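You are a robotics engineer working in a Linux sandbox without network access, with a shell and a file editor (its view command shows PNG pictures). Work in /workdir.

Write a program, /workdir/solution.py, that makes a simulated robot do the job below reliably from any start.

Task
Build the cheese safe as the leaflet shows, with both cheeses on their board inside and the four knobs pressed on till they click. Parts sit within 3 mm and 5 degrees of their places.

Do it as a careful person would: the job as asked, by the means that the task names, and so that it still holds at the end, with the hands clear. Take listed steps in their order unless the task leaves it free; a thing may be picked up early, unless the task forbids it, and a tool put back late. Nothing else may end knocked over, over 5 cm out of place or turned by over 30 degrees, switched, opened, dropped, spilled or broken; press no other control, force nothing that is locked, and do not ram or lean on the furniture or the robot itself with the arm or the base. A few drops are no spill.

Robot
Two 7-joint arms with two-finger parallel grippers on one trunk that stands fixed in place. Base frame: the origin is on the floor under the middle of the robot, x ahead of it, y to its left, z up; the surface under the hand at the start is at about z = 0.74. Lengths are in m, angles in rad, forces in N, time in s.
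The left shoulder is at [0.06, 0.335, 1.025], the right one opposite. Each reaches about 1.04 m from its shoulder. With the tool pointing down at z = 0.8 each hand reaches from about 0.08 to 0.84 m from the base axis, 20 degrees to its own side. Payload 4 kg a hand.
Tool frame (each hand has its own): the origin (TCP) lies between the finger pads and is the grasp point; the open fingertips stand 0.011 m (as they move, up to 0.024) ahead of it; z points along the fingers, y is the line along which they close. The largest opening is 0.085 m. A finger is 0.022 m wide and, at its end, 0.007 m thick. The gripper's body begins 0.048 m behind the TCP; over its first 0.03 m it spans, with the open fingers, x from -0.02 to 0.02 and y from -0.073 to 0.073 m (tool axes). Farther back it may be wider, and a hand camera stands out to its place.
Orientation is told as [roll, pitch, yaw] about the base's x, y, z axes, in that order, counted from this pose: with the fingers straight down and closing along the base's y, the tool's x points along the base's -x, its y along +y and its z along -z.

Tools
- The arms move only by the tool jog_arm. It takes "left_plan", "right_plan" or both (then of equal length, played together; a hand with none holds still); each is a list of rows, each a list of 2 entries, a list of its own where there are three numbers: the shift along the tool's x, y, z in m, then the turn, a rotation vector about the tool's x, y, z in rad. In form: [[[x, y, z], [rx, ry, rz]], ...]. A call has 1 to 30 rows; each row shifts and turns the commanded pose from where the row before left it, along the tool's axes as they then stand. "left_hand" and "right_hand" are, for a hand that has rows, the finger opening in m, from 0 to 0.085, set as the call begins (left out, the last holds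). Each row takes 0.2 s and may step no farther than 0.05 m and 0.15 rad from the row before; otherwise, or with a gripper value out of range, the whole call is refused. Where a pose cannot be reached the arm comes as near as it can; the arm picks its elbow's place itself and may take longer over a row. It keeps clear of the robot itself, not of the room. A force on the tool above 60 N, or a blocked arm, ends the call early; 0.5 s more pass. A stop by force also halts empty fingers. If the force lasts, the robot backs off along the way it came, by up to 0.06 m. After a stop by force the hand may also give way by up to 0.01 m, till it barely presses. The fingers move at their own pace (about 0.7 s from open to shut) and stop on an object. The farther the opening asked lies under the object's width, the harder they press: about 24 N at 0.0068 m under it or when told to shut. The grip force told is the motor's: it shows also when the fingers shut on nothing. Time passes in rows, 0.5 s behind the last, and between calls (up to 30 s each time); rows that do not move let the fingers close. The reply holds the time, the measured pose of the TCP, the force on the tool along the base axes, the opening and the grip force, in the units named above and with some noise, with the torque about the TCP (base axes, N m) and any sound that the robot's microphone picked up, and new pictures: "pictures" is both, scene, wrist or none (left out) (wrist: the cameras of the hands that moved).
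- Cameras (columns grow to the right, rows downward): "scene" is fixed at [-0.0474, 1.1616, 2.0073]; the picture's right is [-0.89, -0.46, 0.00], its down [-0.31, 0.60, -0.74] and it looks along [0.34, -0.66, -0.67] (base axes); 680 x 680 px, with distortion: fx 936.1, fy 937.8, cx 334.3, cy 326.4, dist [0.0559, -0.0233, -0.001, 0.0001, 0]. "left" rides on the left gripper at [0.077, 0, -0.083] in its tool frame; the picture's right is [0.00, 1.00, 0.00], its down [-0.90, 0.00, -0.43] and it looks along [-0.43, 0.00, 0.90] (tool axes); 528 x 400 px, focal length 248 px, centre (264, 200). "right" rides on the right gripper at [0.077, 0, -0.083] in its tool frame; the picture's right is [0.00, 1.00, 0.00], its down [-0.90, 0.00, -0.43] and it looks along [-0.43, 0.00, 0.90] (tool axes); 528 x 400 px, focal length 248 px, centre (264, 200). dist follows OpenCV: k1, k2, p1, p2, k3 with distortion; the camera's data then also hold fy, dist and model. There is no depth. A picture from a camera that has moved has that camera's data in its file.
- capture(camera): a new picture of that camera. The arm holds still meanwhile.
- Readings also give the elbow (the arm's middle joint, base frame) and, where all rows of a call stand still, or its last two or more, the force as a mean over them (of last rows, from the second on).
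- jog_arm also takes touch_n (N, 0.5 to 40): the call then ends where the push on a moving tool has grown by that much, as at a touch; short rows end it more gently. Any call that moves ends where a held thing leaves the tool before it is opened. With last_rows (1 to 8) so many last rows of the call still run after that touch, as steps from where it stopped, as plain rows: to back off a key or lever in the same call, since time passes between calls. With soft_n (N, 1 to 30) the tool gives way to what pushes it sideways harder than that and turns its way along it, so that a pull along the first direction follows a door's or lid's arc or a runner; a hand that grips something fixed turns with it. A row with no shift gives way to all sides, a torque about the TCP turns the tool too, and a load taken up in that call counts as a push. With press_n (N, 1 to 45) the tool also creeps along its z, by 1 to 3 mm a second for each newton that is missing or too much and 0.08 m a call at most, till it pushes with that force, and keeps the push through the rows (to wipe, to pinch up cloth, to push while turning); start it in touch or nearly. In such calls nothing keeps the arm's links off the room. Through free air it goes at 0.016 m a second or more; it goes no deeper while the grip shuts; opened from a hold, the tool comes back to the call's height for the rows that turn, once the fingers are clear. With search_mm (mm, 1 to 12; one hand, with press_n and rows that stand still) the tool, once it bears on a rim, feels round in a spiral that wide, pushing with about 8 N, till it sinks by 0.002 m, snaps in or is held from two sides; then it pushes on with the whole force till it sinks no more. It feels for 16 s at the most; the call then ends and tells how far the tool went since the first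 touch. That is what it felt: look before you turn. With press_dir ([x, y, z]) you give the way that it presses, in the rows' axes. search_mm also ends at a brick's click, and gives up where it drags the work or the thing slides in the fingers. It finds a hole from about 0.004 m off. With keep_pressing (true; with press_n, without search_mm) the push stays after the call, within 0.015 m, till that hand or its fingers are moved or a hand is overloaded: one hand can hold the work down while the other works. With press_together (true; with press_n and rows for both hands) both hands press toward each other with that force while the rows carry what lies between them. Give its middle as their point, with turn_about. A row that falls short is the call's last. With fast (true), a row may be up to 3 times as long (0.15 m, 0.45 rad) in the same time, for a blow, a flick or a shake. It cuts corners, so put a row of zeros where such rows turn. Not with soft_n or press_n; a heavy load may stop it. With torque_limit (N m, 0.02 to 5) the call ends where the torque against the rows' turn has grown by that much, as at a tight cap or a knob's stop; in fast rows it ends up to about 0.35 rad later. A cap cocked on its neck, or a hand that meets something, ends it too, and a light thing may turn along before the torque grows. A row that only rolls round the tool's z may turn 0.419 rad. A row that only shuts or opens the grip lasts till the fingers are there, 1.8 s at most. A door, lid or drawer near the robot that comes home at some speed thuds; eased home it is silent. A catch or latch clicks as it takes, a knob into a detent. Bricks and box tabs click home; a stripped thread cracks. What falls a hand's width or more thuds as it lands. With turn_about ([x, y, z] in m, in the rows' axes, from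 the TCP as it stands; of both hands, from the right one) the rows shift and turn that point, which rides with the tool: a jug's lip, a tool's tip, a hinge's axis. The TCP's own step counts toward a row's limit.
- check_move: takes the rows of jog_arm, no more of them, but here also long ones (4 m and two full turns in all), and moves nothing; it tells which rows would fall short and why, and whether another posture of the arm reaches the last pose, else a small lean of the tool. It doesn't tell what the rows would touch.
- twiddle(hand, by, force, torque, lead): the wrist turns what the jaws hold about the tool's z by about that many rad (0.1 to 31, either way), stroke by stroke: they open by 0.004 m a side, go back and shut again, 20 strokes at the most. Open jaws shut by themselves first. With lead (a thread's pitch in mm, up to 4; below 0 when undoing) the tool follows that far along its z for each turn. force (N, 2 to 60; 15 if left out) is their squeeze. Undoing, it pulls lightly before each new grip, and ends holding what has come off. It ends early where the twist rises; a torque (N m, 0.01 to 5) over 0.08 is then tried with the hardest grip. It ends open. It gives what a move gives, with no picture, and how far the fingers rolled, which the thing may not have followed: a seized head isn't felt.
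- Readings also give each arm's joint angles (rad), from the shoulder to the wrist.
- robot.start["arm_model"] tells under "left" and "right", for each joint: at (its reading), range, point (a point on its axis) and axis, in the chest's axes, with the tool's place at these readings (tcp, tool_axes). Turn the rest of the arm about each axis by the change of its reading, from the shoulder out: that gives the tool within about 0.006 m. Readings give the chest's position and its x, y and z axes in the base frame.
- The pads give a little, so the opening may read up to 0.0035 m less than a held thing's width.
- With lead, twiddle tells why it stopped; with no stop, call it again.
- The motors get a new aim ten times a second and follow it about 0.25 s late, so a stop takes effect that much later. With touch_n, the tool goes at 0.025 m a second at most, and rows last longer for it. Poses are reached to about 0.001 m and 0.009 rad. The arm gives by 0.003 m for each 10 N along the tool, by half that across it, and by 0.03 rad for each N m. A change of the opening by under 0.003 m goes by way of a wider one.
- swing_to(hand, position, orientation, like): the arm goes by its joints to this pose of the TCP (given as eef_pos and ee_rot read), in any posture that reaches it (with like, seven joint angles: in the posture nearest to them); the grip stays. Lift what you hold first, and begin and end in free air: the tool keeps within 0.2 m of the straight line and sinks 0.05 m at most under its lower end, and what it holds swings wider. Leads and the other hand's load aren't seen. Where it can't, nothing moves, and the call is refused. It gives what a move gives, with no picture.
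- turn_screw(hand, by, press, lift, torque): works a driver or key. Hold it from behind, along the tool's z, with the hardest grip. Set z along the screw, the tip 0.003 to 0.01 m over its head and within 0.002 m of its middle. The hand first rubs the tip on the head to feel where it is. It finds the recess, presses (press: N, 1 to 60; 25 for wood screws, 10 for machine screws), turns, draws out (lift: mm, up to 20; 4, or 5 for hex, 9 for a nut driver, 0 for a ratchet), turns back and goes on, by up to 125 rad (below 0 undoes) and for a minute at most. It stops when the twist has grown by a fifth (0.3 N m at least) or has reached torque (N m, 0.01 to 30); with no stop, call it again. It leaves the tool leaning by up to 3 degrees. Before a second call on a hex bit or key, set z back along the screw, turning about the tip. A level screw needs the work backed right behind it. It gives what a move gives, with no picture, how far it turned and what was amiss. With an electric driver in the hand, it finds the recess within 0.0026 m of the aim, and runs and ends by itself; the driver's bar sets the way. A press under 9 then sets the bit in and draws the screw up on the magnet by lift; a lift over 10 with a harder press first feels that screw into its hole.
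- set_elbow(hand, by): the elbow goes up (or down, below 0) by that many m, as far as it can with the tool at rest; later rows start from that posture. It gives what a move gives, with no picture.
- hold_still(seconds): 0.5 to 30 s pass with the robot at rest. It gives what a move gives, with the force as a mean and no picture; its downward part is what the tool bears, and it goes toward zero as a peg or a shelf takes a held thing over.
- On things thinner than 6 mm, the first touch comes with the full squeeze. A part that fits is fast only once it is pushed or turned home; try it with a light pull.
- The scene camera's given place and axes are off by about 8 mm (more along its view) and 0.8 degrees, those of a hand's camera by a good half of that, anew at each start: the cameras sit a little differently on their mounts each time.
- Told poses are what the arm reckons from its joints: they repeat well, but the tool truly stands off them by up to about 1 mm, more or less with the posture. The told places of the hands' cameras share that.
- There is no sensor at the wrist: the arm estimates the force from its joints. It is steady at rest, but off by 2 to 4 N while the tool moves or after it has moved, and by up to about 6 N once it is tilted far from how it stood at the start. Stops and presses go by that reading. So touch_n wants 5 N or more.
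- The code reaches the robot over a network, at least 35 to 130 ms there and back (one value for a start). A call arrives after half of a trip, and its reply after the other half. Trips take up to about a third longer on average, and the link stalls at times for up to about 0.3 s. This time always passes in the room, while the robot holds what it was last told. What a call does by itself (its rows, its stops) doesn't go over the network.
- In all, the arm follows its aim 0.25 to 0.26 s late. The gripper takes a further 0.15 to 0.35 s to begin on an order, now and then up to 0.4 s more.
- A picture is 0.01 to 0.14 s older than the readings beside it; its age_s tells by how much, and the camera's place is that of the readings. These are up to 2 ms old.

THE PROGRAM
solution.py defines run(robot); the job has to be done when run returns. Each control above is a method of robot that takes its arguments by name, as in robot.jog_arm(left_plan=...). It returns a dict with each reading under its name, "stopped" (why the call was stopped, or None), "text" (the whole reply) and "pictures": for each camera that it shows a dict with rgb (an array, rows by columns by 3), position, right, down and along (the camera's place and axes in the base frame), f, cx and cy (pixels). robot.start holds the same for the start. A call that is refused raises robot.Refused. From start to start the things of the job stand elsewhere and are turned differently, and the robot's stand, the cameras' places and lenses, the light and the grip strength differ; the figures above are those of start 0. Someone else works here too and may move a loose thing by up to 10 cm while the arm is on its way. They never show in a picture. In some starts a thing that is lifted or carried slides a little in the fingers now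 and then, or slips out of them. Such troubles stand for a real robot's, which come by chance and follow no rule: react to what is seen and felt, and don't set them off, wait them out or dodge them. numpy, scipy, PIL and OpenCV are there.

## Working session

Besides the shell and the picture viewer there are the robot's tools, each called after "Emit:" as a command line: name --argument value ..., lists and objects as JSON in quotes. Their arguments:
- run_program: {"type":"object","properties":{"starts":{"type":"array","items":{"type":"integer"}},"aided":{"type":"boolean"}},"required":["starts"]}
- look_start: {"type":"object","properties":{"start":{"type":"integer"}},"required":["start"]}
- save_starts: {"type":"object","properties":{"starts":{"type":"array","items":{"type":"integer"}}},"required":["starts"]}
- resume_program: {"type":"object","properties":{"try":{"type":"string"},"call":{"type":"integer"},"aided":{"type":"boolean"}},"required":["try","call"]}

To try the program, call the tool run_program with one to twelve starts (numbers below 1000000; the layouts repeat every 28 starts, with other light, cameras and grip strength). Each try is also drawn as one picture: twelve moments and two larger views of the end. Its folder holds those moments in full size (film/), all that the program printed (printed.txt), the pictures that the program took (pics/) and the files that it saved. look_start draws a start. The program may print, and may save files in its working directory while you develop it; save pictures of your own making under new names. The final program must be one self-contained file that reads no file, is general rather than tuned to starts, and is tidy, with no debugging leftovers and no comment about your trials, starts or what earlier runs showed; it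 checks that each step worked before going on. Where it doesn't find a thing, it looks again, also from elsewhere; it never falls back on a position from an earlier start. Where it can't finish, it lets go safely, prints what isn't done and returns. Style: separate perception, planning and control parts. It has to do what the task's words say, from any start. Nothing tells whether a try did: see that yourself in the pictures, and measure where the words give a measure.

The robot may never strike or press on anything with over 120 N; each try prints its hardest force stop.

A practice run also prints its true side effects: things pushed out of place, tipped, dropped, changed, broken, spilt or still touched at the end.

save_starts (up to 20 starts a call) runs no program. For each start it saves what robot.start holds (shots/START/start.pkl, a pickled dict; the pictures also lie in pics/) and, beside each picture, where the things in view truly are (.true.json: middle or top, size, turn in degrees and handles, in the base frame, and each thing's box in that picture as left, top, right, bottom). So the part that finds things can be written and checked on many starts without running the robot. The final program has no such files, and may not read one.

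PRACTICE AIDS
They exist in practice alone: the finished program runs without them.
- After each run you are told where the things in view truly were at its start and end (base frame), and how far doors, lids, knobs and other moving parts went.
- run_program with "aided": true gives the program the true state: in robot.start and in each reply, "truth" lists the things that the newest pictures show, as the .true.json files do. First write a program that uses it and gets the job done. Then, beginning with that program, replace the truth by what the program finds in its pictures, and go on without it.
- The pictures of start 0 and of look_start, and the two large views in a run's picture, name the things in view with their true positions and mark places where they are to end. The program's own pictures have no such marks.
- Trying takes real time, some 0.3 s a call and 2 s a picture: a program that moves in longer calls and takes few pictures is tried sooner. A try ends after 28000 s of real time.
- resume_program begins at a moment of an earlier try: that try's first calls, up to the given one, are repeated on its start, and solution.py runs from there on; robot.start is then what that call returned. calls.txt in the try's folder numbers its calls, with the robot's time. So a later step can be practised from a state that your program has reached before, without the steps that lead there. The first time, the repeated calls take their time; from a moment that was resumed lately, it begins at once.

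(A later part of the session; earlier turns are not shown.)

```bash
cd /workdir; cat dev/src/00_head* dev/src/10_geometry* dev/src/20_shapes*
```

```text
"""Builds the cheese safe in the leaflet's order: board, cheeses, posts, short and long panels, roof, knobs.

The file has five parts: the geometry of the things, perception (hand cameras only), planning
(grasps and paths), control (arm motions) and the job itself. Lengths are in m, angles in rad,
and a pose is a 4 x 4 matrix. A thing's frame has its origin under its middle and z pointing up.
"""
import itertools
import re
from collections import Counter
from contextlib import contextmanager, suppress
from dataclasses import dataclass, replace
from functools import cached_property, lru_cache
from typing import NamedTuple

import cv2
import numpy as np
from scipy import ndimage
from scipy.optimize import least_squares
from scipy.spatial import cKDTree
from scipy.spatial.distance import cdist
from scipy.spatial.transform import Rotation

MM = 1e-3
DEG = np.pi / 180
X, Y, Z = np.eye(3)


class Mishap(Exception):
    """A step didn't go as planned; stray is the thing, if any, whose place is no longer known."""

    def __init__(self, text, stray=None):
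        super().__init__(text)
        if stray:
            stray.astray = True


# ======================================================================================
# Geometry
# ======================================================================================

def turn(vector):
    """The rotation matrix of a rotation vector."""
    return cv2.Rodrigues(np.asarray(vector, float))[0]


def turn_vector(matrix):
    return Rotation.from_matrix(matrix).as_rotvec()


def pose(position=(0, 0, 0), rotation=np.eye(3)):
    result = np.eye(4)
    result[:3, :3], result[:3, 3] = rotation, position
    return result


def upright(x=0.0, y=0.0, z=0.0, yaw=0.0):
    return pose((x, y, z), turn(yaw * Z))


def hand_pose(position, heading, pitch=0.0):
    """The tool pointing down, its camera on the side of the heading and its fingers leaning that way by pitch."""
    return pose(position, turn(heading * Z) @ turn(-pitch * Y) @ np.diag([1.0, -1, -1]))


def lane(tool):
    """The steepest way up between the open fingers."""
    return unit(Z - tool[2, 1] * tool[:3, 1])


def twist(six):
    """The pose given by a shift and a rotation vector."""
    return pose(six[:3], turn(six[3:]))


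def inverse(frame):
    return np.linalg.inv(frame)


def apply(frame, points):
    return np.asarray(points) @ frame[:3, :3].T + frame[:3, 3]


def shifted(frame, shift):
    return pose(frame[:3, 3] + shift, frame[:3, :3])


def turned(frame, vector, pivot):
    """The frame turned by a rotation vector about a point, both given in the outer frame."""
    rotation = turn(vector)
    return pose(pivot + rotation @ (frame[:3, 3] - pivot), rotation @ frame[:3, :3])


def between(a, b, share):
    """The pose that share of the way from a to b."""
    rotation = a[:3, :3] @ turn(share * turn_vector(a[:3, :3].T @ b[:3, :3]))
    return pose(a[:3, 3] + share * (b[:3, 3] - a[:3, 3]), rotation)


def gap(a, b):
    """Distance and angle between two poses."""
    return np.linalg.norm(a[:3, 3] - b[:3, 3]), np.linalg.norm(turn_vector(a[:3, :3].T @ b[:3, :3]))


def stepped(path, length, angle):
    """The poses along a path after its first, no farther apart than that length and angle."""
    steps = []
    for a, b in zip(path, path[1:]):
        count = int(np.ceil(max(np.divide(gap(a, b), (length, angle))) + 1e-9))
        steps += [between(a, b, (index + 1) / count) for index in range(count)]
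    return steps


def yaw_of(frame):
    return np.arctan2(frame[1, 0] - frame[0, 1], frame[0, 0] + frame[1, 1])


def tilt_of(frame):
    return np.arccos(np.clip(frame[2, 2], -1, 1))


def wrapped(angle):
    return (angle + np.pi) % (2 * np.pi) - np.pi


def unit(vectors):
    return vectors / np.maximum(np.linalg.norm(vectors, axis=-1, keepdims=True), 1e-12)


def box_corners(box):
    return np.array(list(itertools.product(*box.T)))


def box_points(boxes, step):
    """Points spread over the faces of the boxes, which are rows of their lowest and highest corner."""
    clouds = [np.empty((0, 3))]
    for low, high in boxes:
        ticks = [np.linspace(a, b, int(np.ceil((b - a) / step)) + 1) for a, b in zip(low, high)]
        grid = np.stack(np.meshgrid(*ticks), -1).reshape(-1, 3)
        clouds.append(grid[(np.isclose(grid, low) | np.isclose(grid, high)).any(axis=1)])
    return np.vstack(clouds)


def box_distance(boxes, points, most=0.05):
    """Distance of the nearest point to the nearest box, up to that much; below zero when it is inside."""
    near = (points > boxes[:, 0].min(axis=0) - most) & (points < boxes[:, 1].max(axis=0) + most)
    points = points[near.all(axis=1), None]
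    outside = np.maximum(boxes[:, 0] - points, points - boxes[:, 1])
    return (np.linalg.norm(np.maximum(outside, 0), axis=2) + np.minimum(outside.max(axis=2), 0)).min(initial=most)


def blocked(boxes, points, eye, grow):
    """Which points are hidden from the eye by the boxes, grown by a margin."""
    rays = (eye - points)[:, None]
    rays = np.where(np.abs(rays) < 1e-9, 1e-9, rays)
    low, high = (boxes[:, 0] - grow - points[:, None]) / rays, (boxes[:, 1] + grow - points[:, None]) / rays
    enter, leave = np.minimum(low, high).max(axis=2), np.maximum(low, high).min(axis=2)
    return ((enter < leave) & (leave > 0) & (enter < 0.9)).any(axis=1)


# ======================================================================================
# The things (their measures are in mm)
# ======================================================================================

def span(x, y, z):
    """A box as rows of its lowest and highest corner; a single number stands for a centred width."""
    return np.array([(-side / 2, side / 2) if np.isscalar(side) else sorted(side) for side in (x, y, z)]).T


def rectangle(length, width, x=0.0, y=0.0):
    return np.array([(-1, -1), (1, -1), (1, 1), (-1, 1)]) * (length / 2, width / 2) + (x, y)


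def line(start, end):
    """Samples along an edge, as rows of point and direction."""
    start, end = np.asarray(start, float), np.asarray(end, float)
    length = np.linalg.norm(end - start)
    count = int(np.clip(round(length / 5), 3, 20))
    inset = min(1.5 / length, 0.25)
    share = inset + (1 - 2 * inset) * (np.arange(count) + 0.5) / count
    return np.c_[start + share[:, None] * (end - start), np.tile((end - start) / length, (count, 1))]


def loop(corners):
    return np.vstack([line(a, b) for a, b in zip(corners, np.roll(corners, -1, axis=0))])


def level(polygon, z):
    return loop(np.c_[polygon, np.full(len(polygon), z)])


def prism(polygon, bottom, top):
    uprights = [line((*corner, bottom), (*corner, top)) for corner in polygon]
    return np.vstack([level(polygon, bottom), level(polygon, top), *uprights])


def ring(x, y, z, radius, count=16):
    angle = np.arange(count) * 2 * np.pi / count
    cos, sin = np.cos(angle), np.sin(angle)
    return np.c_[x + radius * cos, y + radius * sin, np.full(count, z), -sin, cos, np.zeros(count)]


def arc(r, z, width, height, start, end):
    """Profile rows (r, z, outward normal) along an ellipse; the angles are those of the normal, in degrees."""
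    angle = np.arange(start, end + 0.1, 1.5) * DEG
    cos, sin = np.cos(angle), np.sin(angle)
    scale = np.maximum(np.hypot(width * cos, height * sin), 1e-9)
    return np.c_[r + width ** 2 * cos / scale, z + height ** 2 * sin / scale, cos, sin]


def wall(r, bottom, top):
    return np.array([(r, z, 1, 0) for z in np.arange(bottom + 1, top - 0.5, 1.0)])


class Shape:
    """How a thing is built: boxes of a material each, sharp edges, and a turned part with its profile.

    The skin is a cloud of points all over it, and each solid has a cloud of its own, told with its material.
    The paint is a few points that show the first material.
    A reversible thing is the same when it is flipped upside down; a slender one doesn't stand by itself.
    """

    def __init__(self, solids=(), edges=(), lathe=None, symmetry=2, reversible=False, skin=None, paint=None):
        self.squares, self.symmetry, self.reversible = len(solids), symmetry, reversible
        self.profile, self.hoops = np.empty((0, 4)), np.empty((0, 3))
        if lathe:
            r, z = np.vstack(lathe[1:]).T[:2]
            solids = [*solids, (lathe[0], span(2 * r.max(), 2 * r.max(), (z.min(), z.max())))]
            self.profile = np.vstack(lathe[1:]) * (MM, MM, 1, 1)
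            self.hoops = np.vstack([ring(0, 0, *at, 12)[:, :3] for at in zip(z[::15], r[::15])]) * MM
        self.materials = [material for material, _ in solids]
        self.boxes = np.array([box for _, box in solids]) * MM
        self.edges = np.vstack([np.empty((0, 6)), *edges]) * (MM, MM, MM, 1, 1, 1)
        self.skin = np.vstack([box_points(self.boxes[:self.squares], 11 * MM), self.hoops]) if skin is None else skin * MM
        self.clouds = [(None, self.skin)] if skin is not None else [
            (material, box_points(box[None], 20 * MM) if index < self.squares else self.hoops)
            for index, (material, box) in enumerate(zip(self.materials, self.boxes))]
        self.centre = (self.boxes[:, 0].min(axis=0) + self.boxes[:, 1].max(axis=0)) / 2
        self.size = self.boxes[:, 1].max(axis=0) - self.boxes[:, 0].min(axis=0)
        self.slender = self.size[2] > 3 * self.size.min()
        self.radii = np.sqrt(np.sum(self.size ** 2) - self.size ** 2) / 2
        main = box_points(self.boxes[:1], self.size.max() / 5) if self.squares else self.hoops[::3]
        self.paint = 0.9 * main + 0.1 * main.mean(axis=0) if paint is None else paint * MM
        self.flip = turned(np.eye(4), np.pi * X, self.boxes[0].mean(axis=0) if paint is None else self.centre)

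    def outline(self, eye):
        """The edge samples that the thing itself doesn't hide from the point eye."""
        edges, rim = self.edges, self.rim(eye)
        return np.vstack([edges[~blocked(self.boxes, edges[:, :3], eye, -0.2 * MM)],
                          rim[~blocked(self.boxes[:self.squares], rim[:, :3], eye, -0.2 * MM)]])

    def rim(self, eye):
        """Samples along the line where the turned part meets its background, about 2 mm apart."""
        r, z, out, up = self.profile.T
        cosine = (r * out + up * (z - eye[2])) / (out * max(np.hypot(*eye[:2]), 0.1 * np.abs(eye[2])) + 1e-12)
        grazed = np.abs(cosine) < 1
        spread = np.arccos(cosine[grazed])
        angle = np.arctan2(eye[1], eye[0]) + np.r_[spread, -spread]
        r, z, out, up = np.tile(self.profile[grazed], (2, 1)).T
        points = np.c_[r * np.cos(angle), r * np.sin(angle), z]
        rays = eye - points
        directions = unit(np.cross(np.c_[out * np.cos(angle), out * np.sin(angle), up], rays))
        share = (self.profile[:, 1] - z[:, None]) / (rays[:, 2:] + 1e-9)
        passing = np.linalg.norm(points[:, None, :2] + share[..., None] * rays[:, None, :2], axis=2)
        samples = np.c_[points, directions][~(passing < self.profile[:, 0] - 0.3 * MM).any(axis=1)]
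        return samples[np.unique(np.round(samples[:, :3] / (2 * MM)), axis=0, return_index=True)[1]]


def post_shape():
    """A square post with a tenon below, a dowel on top and grooves in its +x and +y faces."""
    half, slot, floor = 10.9, 3.7, 5.0
    section = [(-half, -half), (half, -half), (half, -slot), (floor, -slot), (floor, slot), (half, slot),
               (half, half), (slot, half), (slot, floor), (-slot, floor), (-slot, half), (-half, half)]
    uprights = [line((*corner, 16), (*corner, 106)) for corner in section if half in np.abs(corner)]
    shoulders = [line((*corner, 16), (*corner * inward, 16))
                 for corner in rectangle(2 * half, 2 * half) for inward in ((0.6, 1), (1, 0.6))]
    return Shape([("green", span(2 * half, 2 * half, (16, 106))), (None, span(13, 13, (0, 16)))],
                 [level(section, 106), prism(rectangle(13, 13), 0, 16), *uprights, *shoulders],
                 (None, wall(4.4, 106, 124), arc(2.4, 124, 2, 3, 0, 90)), symmetry=1)


def panel_shape(length):
    """A wooden frame round a gauze."""
    window = rectangle(length - 24, 64, 0, 44)
    return Shape([("light", span(length, 6, (76, 88))), (None, span(length, 6, (0, 76)))],
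                 [prism(rectangle(length, 6), 0, 88), *[loop(np.insert(window, 1, y, axis=1)) for y in (-3, 3)]],
                 reversible=True, paint=loop(np.insert(rectangle(length - 12, 76, 0, 44), 1, 0, axis=1))[::2, :3])


def leaflet_shape():
    """A sheet that leans back along x; it is found by where its white foot meets the table."""
    slope = np.array([np.cos(60 * DEG), 0, np.sin(60 * DEG)])
    sheet = [up * slope + side * Y for up, side in rectangle(297, 420, 148.5)]
    skin = [up * slope + side * Y for up in np.linspace(0, 297, 21) for side in np.linspace(-210, 210, 29)]
    return Shape([("white", span((0, 12), 420, (-1, 0))), ("table", span((-12, 0), 420, (-1, 0)))], [loop(sheet)],
                 symmetry=1, skin=np.array(skin))


CORNERS = rectangle(160, 112)
POST_HOLES = (-75, -25, 25, 75)
PANEL_SLOTS = {-60: 100, -20: 100, 20: 148, 60: 148}
BASE_TOP, RACK_FLOOR, TENON, POST_TOP, PLATE = 29, 8, 16, 106, 9

BASE = Shape([("dark", span(206, 158, (0, BASE_TOP)))],
             [prism(rectangle(206, 158), 0, BASE_TOP), *[level(rectangle(15, 15, *at), BASE_TOP) for at in CORNERS]])
BOARD = Shape([("light", span(124, 72, (0, 8))), (None, span(14, 44, (8, 36)))], [prism(rectangle(124, 72), 0, 8)])
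CHEESE = Shape(lathe=("white", arc(18.4, 14.8, 3.9, 14.8, -90, 90)), symmetry=0, reversible=True)
POST = post_shape()
PANELS = {length: panel_shape(length) for length in (100, 148)}
ROOF = Shape([("green", span(200, 150, (0, PLATE)))],
             [prism(rectangle(200, 150), 0, PLATE), *[ring(*at, PLATE, 5.25) for at in CORNERS]],
             ("dark", arc(13.4, PLATE, 0.01, 0.01, -90, 0), arc(8, 34.5, 7.9, 7, -45, 0), arc(8, 34.5, 7.9, 7.5, 0, 90)))
KNOB = Shape(lathe=("dark", arc(9.3, 0, 0.01, 0.01, -90, 0), wall(9.3, 0, 12),
                    arc(0, 18.7, 11.4, 8, -45, 0), arc(0, 18.7, 11.4, 7.3, 0, 90)), symmetry=0)
POST_RACK = Shape([("grey", span(200, 48, (0, 24)))],
                  [prism(rectangle(200, 48), 0, 24), *[level(rectangle(15, 15, x), 24) for x in POST_HOLES]])
PANEL_RACK = Shape([("grey", span(174, 150, (0, 24)))], [prism(rectangle(174, 150), 0, 24)], symmetry=1)
LEAFLET = leaflet_shape()
PARTS = {"board": BOARD, "cheese": CHEESE, "post": POST, "short panel": PANELS[100], "long panel": PANELS[148],
         "roof": ROOF, "knob": KNOB}

FINGERTIP, FINGER_LINK = 24 * MM, 57 * MM


def fingertip(opening):
    """How far the fingertips stand ahead of the TCP."""
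    return FINGERTIP - FINGER_LINK + np.sqrt(FINGER_LINK ** 2 - (opening / 2 - 6.4 * MM) ** 2)


def finger_boxes(opening):
    """The fingers, their links and the palm, in the tool frame."""
    half, tip = opening / 2 / MM, fingertip(opening) / MM
    finger = [(22, (half, half + 8), (tip - 38, tip)), (15, (half, half + 12), (tip - 38, tip - 8)),
              (16, (half, half + 17), (tip - 46, tip - 36))]
    for share in (0, 0.2, 0.4):
        y, z = half + 8 - share * (half - 5), tip - 46 - share * (tip + 30)
        finger += [(36, (y - 5, y + 6), (z - 7, z + 5)), (18, (y, y + 22 + 55 * share), (z - 7, z + 3))]
    fingers = [span(x, np.multiply(y, side), z) for x, y, z in finger for side in (-1, 1)]
    return np.array([*fingers, span(44, 80, (-78, -55))]) * MM


@lru_cache(maxsize=64)
def hand_boxes(opening):
    """All the room that a hand takes up, with its camera and wrist."""
    body = [span(40, 146, (-78, -48)), span((-56, 45), 146, (-140, -78)), span((40, 100), 44, (-125, -66)),
            span(110, 110, (-370, -140))]
    return np.vstack([finger_boxes(opening), np.array(body) * MM])


@lru_cache(maxsize=64)
def hand_points(opening):
    return box_points(hand_boxes(opening), 15 * MM)


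@dataclass(eq=False)
class Thing:
    """A thing stands on the table or in its holder, unless it has fallen; it is astray while its pose is in doubt.

    Its haunts are the places where it may be then: each a holder with a pose on it, or None with a pose on the table.
    """
    name: str
    shape: Shape
    pose: np.ndarray
    holder: "Thing" = None
    fallen: bool = False
    astray: bool = False
    haunts: tuple = ()

    @property
    def centre(self):
        return apply(self.pose, self.shape.centre)

    @property
    def skin(self):
        return apply(self.pose, self.shape.skin)

    @property
    def haunt(self):
        return self.holder, inverse(self.holder.pose) @ self.pose if self.holder else self.pose

    def moved(self, change):
        return Thing(self.name, self.shape, change @ self.pose)

    @contextmanager
    def supposed(self, place):
        """Has the thing at another pose for a while."""
        real, self.pose = self.pose, place
        yield
        self.pose = real


def kit(height):
    """The things of the job as they rest at first, in groups that stand together, each round the z axis."""
    def single(name, shape):
        return [Thing(name, shape, upright(z=height))]

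    posts, panels = single("post rack", POST_RACK), single("panel rack", PANEL_RACK)
    foot = height + RACK_FLOOR * MM
    posts += [Thing("post", POST, upright(x * MM, 0, foot), posts[0]) for x in POST_HOLES]
    panels += [Thing("short panel" if length == 100 else "long panel", PANELS[length], upright(0, y * MM, foot), panels[0])
               for y, length in PANEL_SLOTS.items()]
    return [single("base", BASE), single("roof", ROOF), panels, single("board", BOARD), posts, single("leaflet", LEAFLET),
            *[single("cheese", CHEESE) for _ in range(2)], *[single("knob", KNOB) for _ in range(4)]]
```

```bash
cd /workdir; sed -n 1,330p dev/src/30_perception.py
```

```text
# ======================================================================================
# Perception
# ======================================================================================

# Each material as soft ranges of hue (degrees), saturation and value, with the table's colour as the standard.
TABLE_COLOUR = np.array([1.0, 0.85, 0.42])
MATERIALS = {
    "table": ((37, 40, 55, 60), (0.2, 0.3, 1, 2), (0.2, 0.35, 9, 10)),
    "dark": ((-60, -40, 26, 34), (0.03, 0.1, 1, 2), (0.03, 0.08, 0.65, 0.95)),
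    "light": ((18, 24, 38, 41), (0.15, 0.25, 1, 2), (0.45, 0.7, 9, 10)),
    "grey": ((15, 22, 38, 41), (0.1, 0.2, 1, 2), (0.1, 0.25, 0.85, 1.1)),
    "green": ((50, 60, 180, 200), (0.05, 0.12, 1, 2), (0.03, 0.1, 9, 10)),
    "white": ((-99, -98, 70, 110), (-2, -1, 0.18, 0.3), (0.45, 0.7, 9, 10)),
}
LOOKS_ALIKE = {"dark": {"dark", "grey"}, "light": {"light", "grey", "dark"}, "green": {"green"}, "white": {"white"}}

# How far a thing may be from where it is thought to be: shifts, then turns, along a frame's axes.
ON_TABLE = np.array([6 * MM, 6 * MM, 0.5 * MM, 3e-3, 3e-3, 5 * DEG])
UNMOVED = np.array([1.5 * MM, 1.5 * MM, 0.5 * MM, 3e-3, 3e-3, 0.5 * DEG])
SEATED = np.array([0.7 * MM, 0.7 * MM, 0.5 * MM, 6e-3, 6e-3, 2 * DEG])
ASKEW = np.array([3 * MM, 3 * MM, 3 * MM, 0.04, 0.04, 4 * DEG])
ROUGHLY = np.array([9 * MM, 9 * MM, 7 * MM, 4e-3, 4e-3, 3 * DEG])
HELD = np.array([1 * MM, 0.7 * MM, 0.7 * MM, 5e-3, 8e-3, 5e-3])
ROLLED = np.array([1 * MM, 0.7 * MM, 1 * MM, 0.06, 0.02, 5e-3])
SUNK = np.array([3 * MM, 0.7 * MM, 3 * MM, 8e-3, 0.015, 5e-3])
SLID = np.array([3 * MM, 0.7 * MM, 3 * MM, 8e-3, 0.05, 5e-3])
OTHER_ARM = np.array([2.5 * MM, 2.5 * MM, 2.5 * MM, 2e-3, 2e-3, 4e-3])
MOUNT = np.array([5 * MM, 5 * MM, 9 * MM, 9e-3, 9e-3, 9e-3])

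# The shares of a thing's outline on edges at which it is gone, may be there, is likely to be, and surely is.
GONE, FOUND, LIKELY, SURE = 0.3, 0.4, 0.5, 0.62


def sample(image, pixels):
    """The image at a two-dimensional array of pixel places."""
    return cv2.remap(image, pixels.astype(np.float32), None, cv2.INTER_LINEAR, borderMode=cv2.BORDER_REPLICATE)


class Camera:
    """What is learnt of a hand camera: how it sits off its told place, and its colour cast."""

    def __init__(self):
        self.mount = np.eye(4)
        self.balance = None

    def balance_on(self, rgb):
        red, green, blue = colours = rgb[::4, ::4].reshape(-1, 3).T
        yellow = (blue < 0.62 * green) & (red < 1.32 * green) & (red > 0.95 * green) & (green > 50)
        if not yellow.any():
            raise Mishap("the table isn't in sight")
        self.balance = (TABLE_COLOUR / np.median(colours[:, yellow], axis=1)).astype(np.float32)


class View:
    """A picture of a hand camera, with the place it was taken from and the fingers that stand in it."""

    def __init__(self, picture, camera, tool, opening):
        self.rgb = picture["rgb"].astype(np.float32)
        self.camera, self.tool, self.hand = camera, tool, finger_boxes(opening)
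        axes = np.array([picture["right"], picture["down"], picture["along"]]).T
        self.told = pose(picture["position"], turn(turn_vector(axes)))
        self.focal, self.middle = picture["f"], np.array([picture["cx"], picture["cy"]]) - 0.5
        self.size = np.array(self.rgb.shape[1::-1])
        if camera.balance is None:
            camera.balance_on(self.rgb)

    @property
    def pose(self):
        return self.told @ self.camera.mount

    @property
    def eye(self):
        return self.pose[:3, 3]

    def project(self, points):
        local = apply(inverse(self.pose), points)
        return local[..., :2] / np.maximum(local[..., 2:], MM) * self.focal + self.middle

    def rays(self, pixels):
        return np.insert((pixels - self.middle) / self.focal, 2, 1, axis=-1) @ self.pose[:3, :3].T

    def meet(self, pixels, z):
        """Where the rays through some pixels come down to a height."""
        rays = self.rays(pixels)
        return self.eye + rays * ((z - self.eye[2]) / np.minimum(rays[..., 2], -1e-3))[..., None]

    def framed(self, pixels):
        return ((pixels > 2) & (pixels < self.size - 3)).all(axis=-1)

    def shows(self, points, things=()):
        """Which points lie in the picture with neither the hand nor one of the things before them."""
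        seen = self.framed(self.project(points))
        for frame, boxes, grow in [(self.tool, self.hand, MM)] + [(t.pose, t.shape.boxes, -0.2 * MM) for t in things]:
            into = inverse(frame)
            seen[seen] = ~blocked(boxes, apply(into, points[seen]), apply(into, self.eye), grow)
        return seen

    def open_pixels(self, things, materials=None):
        """1 where the picture is taken up neither by the hand nor by the things, or those of their solids that are
        of certain materials."""
        pixels = np.stack(np.meshgrid(*[np.arange(3, side - 3, 6) for side in self.size]), -1)
        seen = self.shows(self.eye + self.rays(pixels).reshape(-1, 3) * 0.2).reshape(pixels.shape[:2])
        mask = np.ones(self.size[::-1], np.float32)
        solids = [(material, apply(thing.pose, cloud)) for thing in things for material, cloud in thing.shape.clouds]
        for material, cloud in sorted(solids, key=lambda solid: solid[1][:, 2].max()):
            ahead = cloud[(cloud - self.eye) @ self.pose[:3, 2] > 0.02]
            if len(ahead):
                hull = cv2.convexHull(self.project(ahead).round().astype(np.int32))
                cv2.fillConvexPoly(mask, hull, int(materials is not None and material not in {None, *materials}))
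        return cv2.erode(mask * cv2.resize(seen.astype(np.float32), tuple(self.size)), np.ones((5, 5)))

    @cached_property
    def materials(self):
        """For each material, how much each pixel looks like it."""
        balanced = cv2.GaussianBlur(self.rgb, (0, 0), 0.7) * self.camera.balance
        hue, saturation, value = cv2.split(cv2.cvtColor(balanced, cv2.COLOR_RGB2HSV))
        channels = (np.where(hue > 280, hue - 360, hue), saturation, value)
        return {name: np.prod([np.interp(channel, limits, (0, 1, 1, 0)) for channel, limits in zip(channels, ranges)],
                              axis=0).astype(np.float32) for name, ranges in MATERIALS.items()}


class Chart:
    """The materials that some views show in level planes over a rectangle, leaving out the known things."""

    CELL = 3 * MM

    def __init__(self, views, low, high, known=()):
        self.views = [(view, view.open_pixels(known)) for view in views]
        self.grid = np.stack(np.meshgrid(*[np.arange(a, b, self.CELL) for a, b in zip(low, high)]), -1)

    def layer(self, material, z):
        total, weight = 0, 0.3
        for view, open_pixels in self.views:
            pixels = view.project(np.insert(self.grid, 2, z, axis=-1))
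            seen = view.framed(pixels) * sample(open_pixels, pixels)
            total, weight = total + seen * sample(view.materials[material], pixels), weight + seen
        return (total / weight).astype(np.float32)

    def table(self, z):
        """The outline of the table top, as a rectangle."""
        yellow = cv2.morphologyEx((self.layer("table", z) > 0.5).astype(np.uint8), cv2.MORPH_OPEN, np.ones((3, 3)))
        labels = ndimage.label(yellow)[0]
        sizes = np.bincount(labels.ravel(), yellow.ravel())
        return cv2.boxPoints(cv2.minAreaRect(self.grid[sizes[labels] > 0.25 * sizes.max()].astype(np.float32)))

    def stencils(self, things):
        """For each material and height: plus on the top faces of the things, minus on a band round them."""
        half = int(max(np.abs(thing.skin[:, :2]).max() for thing in things) / self.CELL) + 6
        faces = []
        for thing in things:
            for index, (material, box) in enumerate(zip(thing.shape.materials, thing.shape.boxes)):
                square = index < thing.shape.squares
                points = apply(thing.pose, box_corners(box) if square else thing.shape.hoops)
                hull = cv2.convexHull(np.round((points[:, :2] / self.CELL + half) * 16).astype(np.int32))
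                mask = cv2.fillConvexPoly(np.zeros((2 * half + 1, 2 * half + 1), np.uint8), hull, 1, shift=4)
                height = points[:, 2].max() - (0 if square else np.ptp(points[:, 2]) / 3)
                faces.append((material, round(height, 3), mask))
        stencils = {}
        for key in {face[:2] for face in faces if face[0]}:
            own = np.max([mask for *face, mask in faces if tuple(face) == key], axis=0)
            above = np.max([mask * (z > key[1]) for _, z, mask in faces], axis=0)
            inside, band = own > above, cv2.dilate(own, np.ones((9, 9))) > own
            if inside.any():
                stencils[key] = (inside / inside.sum() - band / band.sum()).astype(np.float32)
        return stencils

    def search(self, things, yaws):
        """The places that suit a group of things which stands round the z axis: (score, move), the best first."""
        layers, scores = {}, []
        for yaw in yaws:
            stencils = self.stencils([thing.moved(upright(yaw=yaw)) for thing in things])
            layers.update({key: self.layer(*key) for key in stencils if key not in layers})
            scores.append(np.mean([cv2.filter2D(layers[key], -1, stencil, borderType=cv2.BORDER_CONSTANT)
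                                   for key, stencil in stencils.items()], axis=0))
        best, which = np.max(scores, axis=0), np.argmax(scores, axis=0)
        peaks = map(tuple, np.argwhere((best == ndimage.maximum_filter(best, 9)) & (best > 0.15)))
        places = [(best[at], upright(*self.grid[at], 0, yaws[which[at]])) for at in peaks]
        return sorted(places, key=lambda place: -place[0])


class Swarm:
    """Searches the colours that some views show beside the known things for a thing in any pose."""

    NEUTRAL = 0.3

    def __init__(self, bench, thing, views):
        self.bench, self.shape, self.views = bench, thing.shape, views
        self.random = np.random.default_rng(0)
        self.maps = [self.evidence(view, bench.besides(thing)) for view in views]

    def evidence(self, view, known):
        """How much each pixel speaks for the thing; neutral where it may be hidden or taken for something else."""
        material = self.shape.materials[0]
        pixels = np.stack(np.meshgrid(*map(np.arange, view.size)), -1)
        ground = view.meet(pixels, self.bench.height)[..., :2].astype(np.float32)
        sides = np.roll(self.bench.outline, 1, axis=0) - self.bench.outline
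        on_table = (np.abs((ground - self.bench.outline.mean(axis=0)) @ sides.T) < np.sum(sides ** 2, axis=1) / 2).all(axis=2)
        telling, clear = view.open_pixels(known, LOOKS_ALIKE[material]) * on_table, view.open_pixels(known) * on_table
        return np.maximum(view.materials[material] * telling, self.NEUTRAL * (1 - clear)).astype(np.float32)

    def scores(self, rotations, centres, blur):
        """How much the views speak for the thing's paint, for each rotation and place of its centre."""
        points = (self.shape.paint - self.shape.centre) @ rotations.transpose(0, 2, 1) + centres[:, None]
        total = 0
        for view, evidence in zip(self.views, self.maps):
            pixels = view.project(points)
            total += view.framed(pixels) * (sample(cv2.GaussianBlur(evidence, (0, 0), blur), pixels) - self.NEUTRAL)
        return total.mean(axis=1)

    def above_table(self, rotations, centres):
        hull = self.shape.hoops[::3] if self.shape.symmetry == 0 else box_corners(self.shape.boxes[0])
        lowest = self.bench.height - (rotations[:, 2] @ (hull - self.shape.centre).T).min(axis=1)
        return np.c_[centres[:, :2], np.maximum(centres[:, 2], lowest)]

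    def scatter(self, view, evidence, count):
        """Random poses, most of them level and low, that put some of the paint on a pixel of its colour."""
        weights = np.maximum(evidence - self.NEUTRAL, 1e-6).ravel().astype(float)
        chosen = self.random.choice(len(weights), count, p=weights / weights.sum())
        hits = view.meet(np.c_[chosen % view.size[0], chosen // view.size[0]],
                         self.bench.height + 0.16 * self.random.random(count) ** 3)
        level = Rotation.from_euler("xz", np.c_[self.random.integers(4, size=count) / 4, self.random.random(count)] * 2 * np.pi)
        askew = self.random.normal(size=(count, 3)) * self.random.choice((0, 0, 0.25, 1), (count, 1))
        rotations = (Rotation.from_rotvec(askew) * level).as_matrix()
        spots = self.random.choice(self.shape.paint - self.shape.centre, count)
        return rotations, self.above_table(rotations, hits - np.einsum("nij,nj->ni", rotations, spots))

    def search(self):
        """The poses that suit the colours best, each at another place."""
        seeds = [self.scatter(view, evidence, 24000 // len(self.views)) for view, evidence in zip(self.views, self.maps)]
        rotations, centres = map(np.concatenate, zip(*seeds))
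        best = np.argsort(-self.scores(rotations, centres, 4))[:160]
        for spread in np.geomspace(10 * MM, MM, 14):
            rotations, centres = (np.repeat(values[best], 30, axis=0) for values in (rotations, centres))
            steps = self.random.normal(size=(len(centres), 6)) * spread * (np.arange(len(centres)) % 30 > 0)[:, None]
            rotations = rotations @ Rotation.from_rotvec(steps[:, 3:] / self.shape.radii / 2).as_matrix()
            centres = self.above_table(rotations, centres + steps[:, :3] / 2)
            scores = self.scores(rotations, centres, 1.5 + 300 * spread)
            best = scores.reshape(-1, 30).argmax(axis=1) + np.arange(0, len(scores), 30)
        places = []
        for index in best[np.argsort(-scores[best])]:
            place = pose(centres[index], rotations[index]) @ pose(-self.shape.centre)
            if all(np.linalg.norm(apply(other, self.shape.centre) - centres[index]) > 12 * MM for _, other in places):
                places.append((scores[index], place))
        return [place for score, place in places[:5] if score > max(0.4 * places[0][0], 0.05)]

    def guises(self, place):
        """The poses at a place that the colours can't tell apart."""
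        if self.shape.symmetry:
            return [place] if self.shape.reversible else [place, place @ self.shape.flip]
        attitudes = [np.eye(3), turn(np.pi * X), *[turn(yaw * DEG * Z) @ turn(85 * DEG * X) for yaw in range(0, 360, 24)]]
        return [place] + [pose(apply(place, self.shape.centre), attitude) @ pose(-self.shape.centre) for attitude in attitudes]


class Edges:
    """The edges that a view should show of some things, and the picture's contrast across each sample of them."""

    STEP = 0.5

    def __init__(self, view, things, others, reach):
        self.view = view
        rows = [np.empty((0, 6))]
        for thing in things:
            local = thing.shape.outline(apply(inverse(thing.pose), view.eye))
            points = apply(thing.pose, local[:, :3])
            seen = view.shows(points, [other for other in (*things, *others) if other is not thing])
            rows.append(np.c_[points, local[:, 3:] @ thing.pose[:3, :3].T][seen])
        self.points, directions = np.hsplit(np.vstack(rows), 2)
        pixels = view.project(self.points)
        along = unit(view.project(self.points + 1e-4 * directions) - pixels)
        across = along[:, ::-1] * (-1, 1)
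        self.slopes = np.stack([np.sum((view.project(self.points + 1e-5 * axis) - pixels) * across, axis=1) / 1e-5
                                for axis in (X, Y, Z)], axis=1)
        self.offsets = np.arange(-np.ceil(reach) - 1, np.ceil(reach) + 1.1, self.STEP)
        self.contrast = np.zeros((len(pixels), len(self.offsets)))
        if len(pixels):
            lines = pixels[:, None] + self.offsets[:, None] * across[:, None]
            colours = sum(sample(view.rgb, lines + shift * along[:, None]) for shift in (-1.5, -0.5, 0.5, 1.5)) / 4
            change = ndimage.gaussian_filter1d(colours, 1.2, axis=1, order=1) / self.STEP
            self.contrast = np.linalg.norm(change, axis=2) * view.framed(lines)
        self.crests = np.zeros_like(self.contrast)
        left, middle, right = self.contrast[:, :-2], self.contrast[:, 1:-1], self.contrast[:, 2:]
        self.crests[:, 1:-1] = ((middle >= left) & (middle > right)) * middle ** 2 / (middle ** 2 + 8 ** 2)

    def jacobian(self, frame):
        """How the samples move across their edges, in pixels, as the things shift and turn along a frame's axes."""
        return np.c_[self.slopes @ frame[:3, :3], np.cross(self.points - frame[:3, 3], self.slopes) @ frame[:3, :3]]

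    def nearest(self, expected, width):
        """For each sample the offset of the best edge near the expected offset, and how far it is trusted."""
        trust = self.crests * np.exp(-0.5 * ((self.offsets - expected[:, None]) / width) ** 2)
        rows, index = np.arange(len(trust)), np.clip(trust.argmax(axis=1), 1, len(self.offsets) - 2)
        left, middle, right = (self.contrast[rows, index + step] for step in (-1, 0, 1))
        fine = np.clip(0.5 * (left - right) / np.minimum(left - 2 * middle + right, -1e-9), -1, 1)
        return self.offsets[index] + self.STEP * fine, trust[rows, index]


def best_step(edges, jacobians, slack):
    """The step on a grid over the loosest directions that lays the most samples on edges."""
    pixels = 2 * slack * np.sqrt(np.mean(np.vstack(jacobians) ** 2, axis=0))
    counts = np.clip(np.round(pixels / 1.5), 0, 8).astype(int)
    counts[np.argsort(pixels)[:2]] = 0
    while np.prod(2 * counts + 1) > 6000:
        counts[np.argmin(np.where(counts > 0, pixels / np.maximum(counts, 1), np.inf))] -= 1
    grid = np.array(list(itertools.product(*[np.arange(-n, n + 1) / max(n, 1) for n in counts])))
    blur = max(np.max(pixels / np.maximum(counts, 1) * (counts > 0)) / 2, 0.75)
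    score = 0
    for edge, jacobian in zip(edges, jacobians):
        near = np.exp(-0.5 * ((edge.offsets[:, None] - edge.offsets) / blur) ** 2)
        chance = np.minimum(edge.crests @ near, 1)
        chance[:, [0, -1]] = 0
        index = np.round((jacobian @ (2 * slack * grid).T - edge.offsets[0]) / edge.STEP).astype(int)
        score = score + np.take_along_axis(chance, np.clip(index, 0, len(edge.offsets) - 1), axis=1).sum(axis=0)
    return 2 * slack * grid[np.argmax(score * (1 - 0.03 * np.sum(grid ** 2, axis=1)))]


def settle_on_edges(edges, jacobians, slack, drift, widths):
    """The step that lays the samples on their edges, by least squares; drift is how far things have come already."""
    step, weight = np.zeros(len(slack)), min(1, 25 * len(slack) / sum(len(edge.points) for edge in edges))
    for width in widths:
        normal, pull = np.diag(slack ** -2.0), -drift / slack ** 2
        for edge, jacobian in zip(edges, jacobians):
            offsets, trust = edge.nearest(jacobian @ step, width)
            trust = trust * weight
            normal, pull = normal + jacobian.T @ (trust[:, None] * jacobian), pull + jacobian.T @ (trust * offsets)
        step = np.linalg.solve(normal, pull)
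    return step
```

```bash
cd /workdir; sed -n 330,620p dev/src/30_perception.py
```

```text
@dataclass
class Fit:
    """How things have to move to lie on their edges, the share of samples that then do, and their number.

    With too few samples in view a fit tells nothing: it is neither good nor bad.
    """
    change: np.ndarray
    support: float
    samples: int
    telling: bool = False

    @property
    def good(self):
        return self.telling and self.support > FOUND

    @property
    def bad(self):
        return self.telling and self.support <= FOUND

    @property
    def merit(self):
        return self.support * self.telling

    def after(self, start):
        """The same fit, for the things as they were before they were moved by start."""
        return replace(self, change=self.change @ start)


def fit(things, views, others, frame, slack):
    """Fits things, as one rigid group, to the edges in some views."""
    drift, change = np.zeros(6), np.eye(4)
    size = max(np.linalg.norm(thing.skin - frame[:3, 3], axis=1).max() for thing in things)
    for widths in (None, (2, 1.5, 1, 1), (1, 0.7, 0.7, 0.7)):
        moved, edges = [thing.moved(change) for thing in things], []
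        for view in views:
            scale = view.focal / np.linalg.norm(things[0].centre - view.eye)
            reach = 4 if widths else min(2.5 * scale * (slack[:3].max() + size * slack[3:].max()) + 3, 60)
            edges.append(Edges(view, moved, others, reach))
        samples = sum(len(edge.points) for edge in edges)
        if samples < 8:
            return Fit(np.eye(4), 0, samples)
        jacobians = [edge.jacobian(change @ frame) for edge in edges]
        step = settle_on_edges(edges, jacobians, slack, drift, widths) if widths else best_step(edges, jacobians, slack)
        drift, change = drift + step, change @ frame @ twist(step) @ inverse(frame)
    support = sum(edge.nearest(jacobian @ step, 0.8)[1].sum() for edge, jacobian in zip(edges, jacobians)) / samples
    return Fit(change, support, samples, samples >= (14 if things[0].shape is KNOB else 25))


def calibrate(camera, views, groups):
    """Finds how a camera sits on its hand from groups of things seen from several sides; gives the groups' heights."""
    slack = np.r_[MOUNT, np.tile(ROUGHLY * (1, 1, 0.5, 1, 1, 1), len(groups))]
    frames = [group[0].pose for group in groups]
    camera.mount, sightings = np.eye(4), []
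    for view, (index, group) in itertools.product(views, enumerate(groups)):
        found = fit(group, [view], sum(groups[:index] + groups[index + 1:], []), frames[index], ROUGHLY)
        if found.samples >= 60 and found.support > FOUND:
            sightings.append((view, index, inverse(view.told) @ found.change @ frames[index]))

    def placed(drift):
        return twist(drift[:6]), [frame @ twist(step) for frame, step in zip(frames, drift[6:].reshape(-1, 6))]

    def misfit(drift):
        mount, poses = placed(drift)
        errors = [(view.told @ mount @ seen - poses[index])[:3] * (0.06, 0.06, 0, 1) for view, index, seen in sightings]
        return np.r_[np.ravel(errors) / MM, drift / slack]

    drift = least_squares(misfit, np.zeros(len(slack)), loss="soft_l1", x_scale=slack).x
    for widths in ((2, 2, 1.5, 1), (1, 0.7, 0.7)):
        camera.mount, poses = placed(drift)
        moved = [[thing.moved(now @ inverse(was)) for thing in group] for group, now, was in zip(groups, poses, frames)]
        edges, jacobians = [], []
        for view, index, _ in sightings:
            edges.append(Edges(view, moved[index], sum(moved[:index] + moved[index + 1:], []), 5))
            jacobian = np.zeros((len(edges[-1].points), len(groups) + 1, 6))
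            jacobian[:, 0], jacobian[:, index + 1] = -edges[-1].jacobian(view.pose), edges[-1].jacobian(poses[index])
            jacobians.append(jacobian.reshape(-1, len(slack)))
        drift = drift + settle_on_edges(edges, jacobians, slack, drift, widths)
    camera.mount, poses = placed(drift)
    return [poses[index][2, 3] for _, index, _ in sightings]


class Bench:
    """What is known of the table and of the things on it."""

    AREA = (0.25, -0.9), (1.15, 0.7)

    def __init__(self):
        self.height = 0.74
        self.outline = None
        self.things = []

    def named(self, *names):
        return [thing for thing in self.things if thing.name in names]

    def family(self, thing):
        """A thing and all that it carries."""
        return [thing] + [member for other in self.things if other.holder is thing for member in self.family(other)]

    def besides(self, *things):
        """The other things whose places are known."""
        return [other for other in self.things if other not in things and not other.astray]

    def move(self, thing, change):
        for member in self.family(thing):
            member.pose = change @ member.pose

    def margin(self, point):
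        """How far a point lies inside the table's outline."""
        return cv2.pointPolygonTest(self.outline, (float(point[0]), float(point[1])), True)

    def places(self, group, views, known, area=AREA):
        """Where the colours suggest that a group of things stands, as it now rests: (score, move), the best first."""
        leader = group[0]
        home = upright(*-leader.centre[:2])
        turns = leader.shape.symmetry if len(group) == 1 and tilt_of(leader.pose) < 0.1 else 1
        yaws = np.arange(0, 360 / turns, 6) * DEG if turns else [0]
        places = Chart(views, *area, known).search([thing.moved(home) for thing in group], yaws)
        return [(score, move @ home) for score, move in places if self.margin(move[:2, 3]) > 0.4 * leader.shape.size[:2].min()]

    def find(self, group, views, known, area=AREA):
        """The best fit of a group of things at or near the places that suit its colours."""
        slack = np.maximum(ON_TABLE, np.r_[group[0].shape.size[:2] / 20, np.zeros(4)])

        def fit_from(move):
            moved = [thing.moved(move) for thing in group]
            return fit(moved, views, known, upright(*moved[0].centre, yaw_of(moved[0].pose)), slack).after(move)

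        places = self.places(group, views, known, area)[:6]
        best, merit = Fit(np.eye(4), 0, 0), 0
        for score, move in places:
            if score > max(merit, 0.6 * places[0][0]):
                found = fit_from(move)
                if found.support < SURE:
                    round_about = [fit_from(shifted(move, turn(angle * DEG * Z) @ X * 14 * MM)) for angle in range(0, 360, 60)]
                    found = fit_from(max(found, *round_about, key=lambda found: found.merit).change)
                if score * found.support > merit:
                    best, merit = found, score * found.support
        return best

    def face_grooves(self, post, views):
        """Turns a post's model by quarter turns till its grooves lie where the views show dark strips."""
        strip = np.array([(11, 0, z) for z in range(30, 101, 10)] + [(8, 0, POST_TOP + 0.1)] * 3) * MM
        darkness = np.zeros(4)
        for quarter, view in itertools.product(range(4), views):
            frame = post.pose @ upright(yaw=quarter * np.pi / 2)
            points = apply(frame, strip[:, None] + np.outer((-7.2, 0, 7.2), Y) * MM)
            seen = view.shows(points.reshape(-1, 3), [post, *self.besides(post)]).reshape(-1, 3).all(axis=1)
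            pixels = view.project(points)
            left, middle, right = np.log(sample(view.rgb, pixels).sum(axis=2) + 20).T
            width = np.linalg.norm(pixels[:, 0] - pixels[:, 2], axis=1)
            darkness[quarter] += np.sum(seen * width * (np.clip(np.minimum(left, right) - middle, 0, 0.5) - 0.15))
        post.pose = post.pose @ upright(yaw=np.argmax(darkness + np.roll(darkness, -1) + (5, 0, 0, 0)) * np.pi / 2)

    def calibrate(self, views, landmarks):
        """Finds how the cameras sit on the hands, and how high the table is."""
        own_views = {view.camera: [other for other in views if other.camera is view.camera] for view in views}
        self.height = np.median(sum([calibrate(camera, own, landmarks) for camera, own in own_views.items()], []))

    def discover(self, views):
        """Calibrates the cameras and finds all things in the views; tells which it can't find."""
        self.things, self.outline = [], Chart(views, *self.AREA).table(self.height)
        landmarks = []
        for group in kit(self.height)[:5]:
            for _, move in self.places(group, views, sum(landmarks, []))[:1]:
                landmarks.append([thing.moved(move) for thing in group])
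        self.calibrate(views, landmarks)
        missing = []
        for group in kit(self.height):
            found = self.find(group, views, self.things)
            if found.merit < LIKELY:
                missing.append(group[0].name)
                continue
            self.things += group
            self.move(group[0], found.change)
        standing = [thing for thing in self.things if not thing.holder]
        self.calibrate(views, [self.family(thing) for thing in standing[:5]])
        for thing in standing:
            self.track(thing, views)
        for post in self.named("post"):
            self.face_grooves(post, views)
        return missing

    def track(self, thing, views):
        """Refits a thing, with all that it carries, near where it is thought to be."""
        if not (thing.holder or thing.fallen):
            self.move(thing, upright(*thing.pose[:2, 3], self.height, yaw_of(thing.pose)) @ inverse(thing.pose))
        group = [member for member in self.family(thing) if member is thing or not member.astray]
        slacks = (SEATED, ASKEW) if thing.holder or thing.fallen else (UNMOVED, ON_TABLE)
        return self.accept(thing, *[fit(group, views, self.besides(*group), thing.pose, slack) for slack in slacks])

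    def track_held(self, thing, views, pads, rolls):
        """Refits a thing that may have rolled between the pads, slid down, or swung about them."""
        others, rounded = self.besides(thing), thing.shape.symmetry == 0
        firm = fit([thing], views, others, pads, ROLLED if rolls else HELD)
        slid = Fit(np.eye(4), 0, 0)
        for swings in [(0,)] if rounded else [(0, -0.15, 0.15), np.r_[-1.2:-0.25:0.15, 0.3:1.25:0.15]]:
            if max(firm.merit, slid.merit) < (0.55 if slid.samples else 0.85):
                for sink, swing in itertools.product((-6, 2, 10, 18, 26), swings):
                    start = turned(pose(-sink * MM * lane(pads)), swing * pads[:3, 1], pads[:3, 3])
                    found = fit([thing.moved(start)], views, others, pads, SUNK if rounded else SLID).after(start)
                    slid = max(slid, found, key=lambda found: found.merit)
        return self.accept(thing, firm, slid)

    def accept(self, thing, likely, unlikely):
        """Moves a thing by the likely fit, unless the other one is clearly better; gives the chosen fit."""
        lead = 0.05 if likely.bad else 0.15 if thing.holder else 0.1
        found = unlikely if unlikely.good and unlikely.support > likely.support + lead else likely
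        if found.good:
            self.move(thing, found.change)
        return found

    def support_at(self, part, place, views):
        """How well the views agree with a part at a certain pose."""
        return fit([Thing(part.name, part.shape, place)], views, self.besides(part), place, SEATED).merit

    def track_guide(self, guide, drawn, view):
        """Refits a part that guides another, starting from its drawn place, if enough of it is in view."""
        change = drawn @ inverse(guide.pose)
        found = fit([guide.moved(change)], [view], self.besides(guide), drawn, SEATED)
        if found.good and found.samples >= 40:
            guide.pose = found.change @ drawn

    def discord(self, thing, view):
        """The fit of a thing, which one arm has measured, to a view from the other arm."""
        group = self.family(thing)
        return fit(group, [view], self.besides(*group), pose(group[-1].centre), OTHER_ARM)

    def relocate(self, thing, views, distance):
        """Searches the views for a thing that has been moved by up to that distance; tells whether it is found."""
        group = self.family(thing)
        reach = distance + np.linalg.norm(thing.shape.size[:2]) / 2
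        found = self.find(group, views, self.besides(*group), (thing.centre[:2] - reach, thing.centre[:2] + reach))
        if found.merit > LIKELY:
            self.move(thing, found.change)
        return found.merit > LIKELY

    def sightings(self, part, views):
        """Where a part may be, with the merit of each place: in its haunts, upright on the table, or lying in any way."""
        others, shape = self.besides(part), part.shape
        for holder, offset in (part.haunt, *part.haunts):
            trial = Thing(part.name, shape, holder.pose @ offset if holder else offset, holder)
            slacks = (SEATED, ASKEW) if holder or tilt_of(trial.pose) > 0.1 else (UNMOVED, ON_TABLE)
            found = self.accept(trial, *[fit([trial], views, others, trial.pose, slack) for slack in slacks])
            yield found.merit + (0.1 if holder else 0.02), trial
        if not shape.slender:
            trial = Thing(part.name, shape, upright(z=self.height))
            found = self.find([trial], views, others)
            yield found.merit + 0.02, trial.moved(found.change)
        swarm, slack = Swarm(self, part, views), np.r_[np.full(3, 2.5 * MM), 2.5 * MM / shape.radii]
        for guise in itertools.chain(*map(swarm.guises, swarm.search())):
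            trial = Thing(part.name, shape, guise)
            for _ in range(2):
                found = fit([trial], views, others, trial.pose @ pose(shape.centre), slack)
                trial = trial.moved(found.change)
            yield found.merit, trial

    def recover(self, part, views):
        """Searches the views for a part that may have fallen; tells whether it is found."""
        merit, best = max(self.sightings(part, views), key=lambda sighting: sighting[0], default=(0, None))
        if merit < LIKELY + 0.05:
            return False
        part.pose = best.pose @ part.shape.flip if part.shape.reversible and best.pose[2, 2] < 0 else best.pose
        standing = tilt_of(part.pose) < 0.2 and part.skin[:, 2].min() < self.height + 3 * MM
        part.holder, part.fallen = best.holder, not (standing or best.holder)
        if part.shape is POST:
            self.face_grooves(part, views)
        if not part.holder:
            self.track(part, views)
        return True

    def misses(self, thing, views):
        """Whether a thing isn't where it should be; unless its holder keeps it fast, it is refitted too."""
        if not thing.holder or thing.shape is CHEESE:
            return self.track(thing, views).bad
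        found = fit([thing], views, self.besides(thing), thing.pose, SEATED)
        return found.samples >= 50 and found.support < GONE

    def review(self, views, distance=0.5):
        """Brings all things that the views show up to date; tells which of those that are astray it can't find."""
        for thing in sorted(self.things, key=lambda thing: (thing.name in PARTS, thing.astray)):
            if thing.astray or self.misses(thing, views):
                if thing.name in PARTS:
                    thing.astray &= not self.recover(thing, views)
                else:
                    thing.astray &= not (self.track(thing, views).merit > LIKELY or self.relocate(thing, views, distance))
        return [thing.name for thing in self.things if thing.astray]
```

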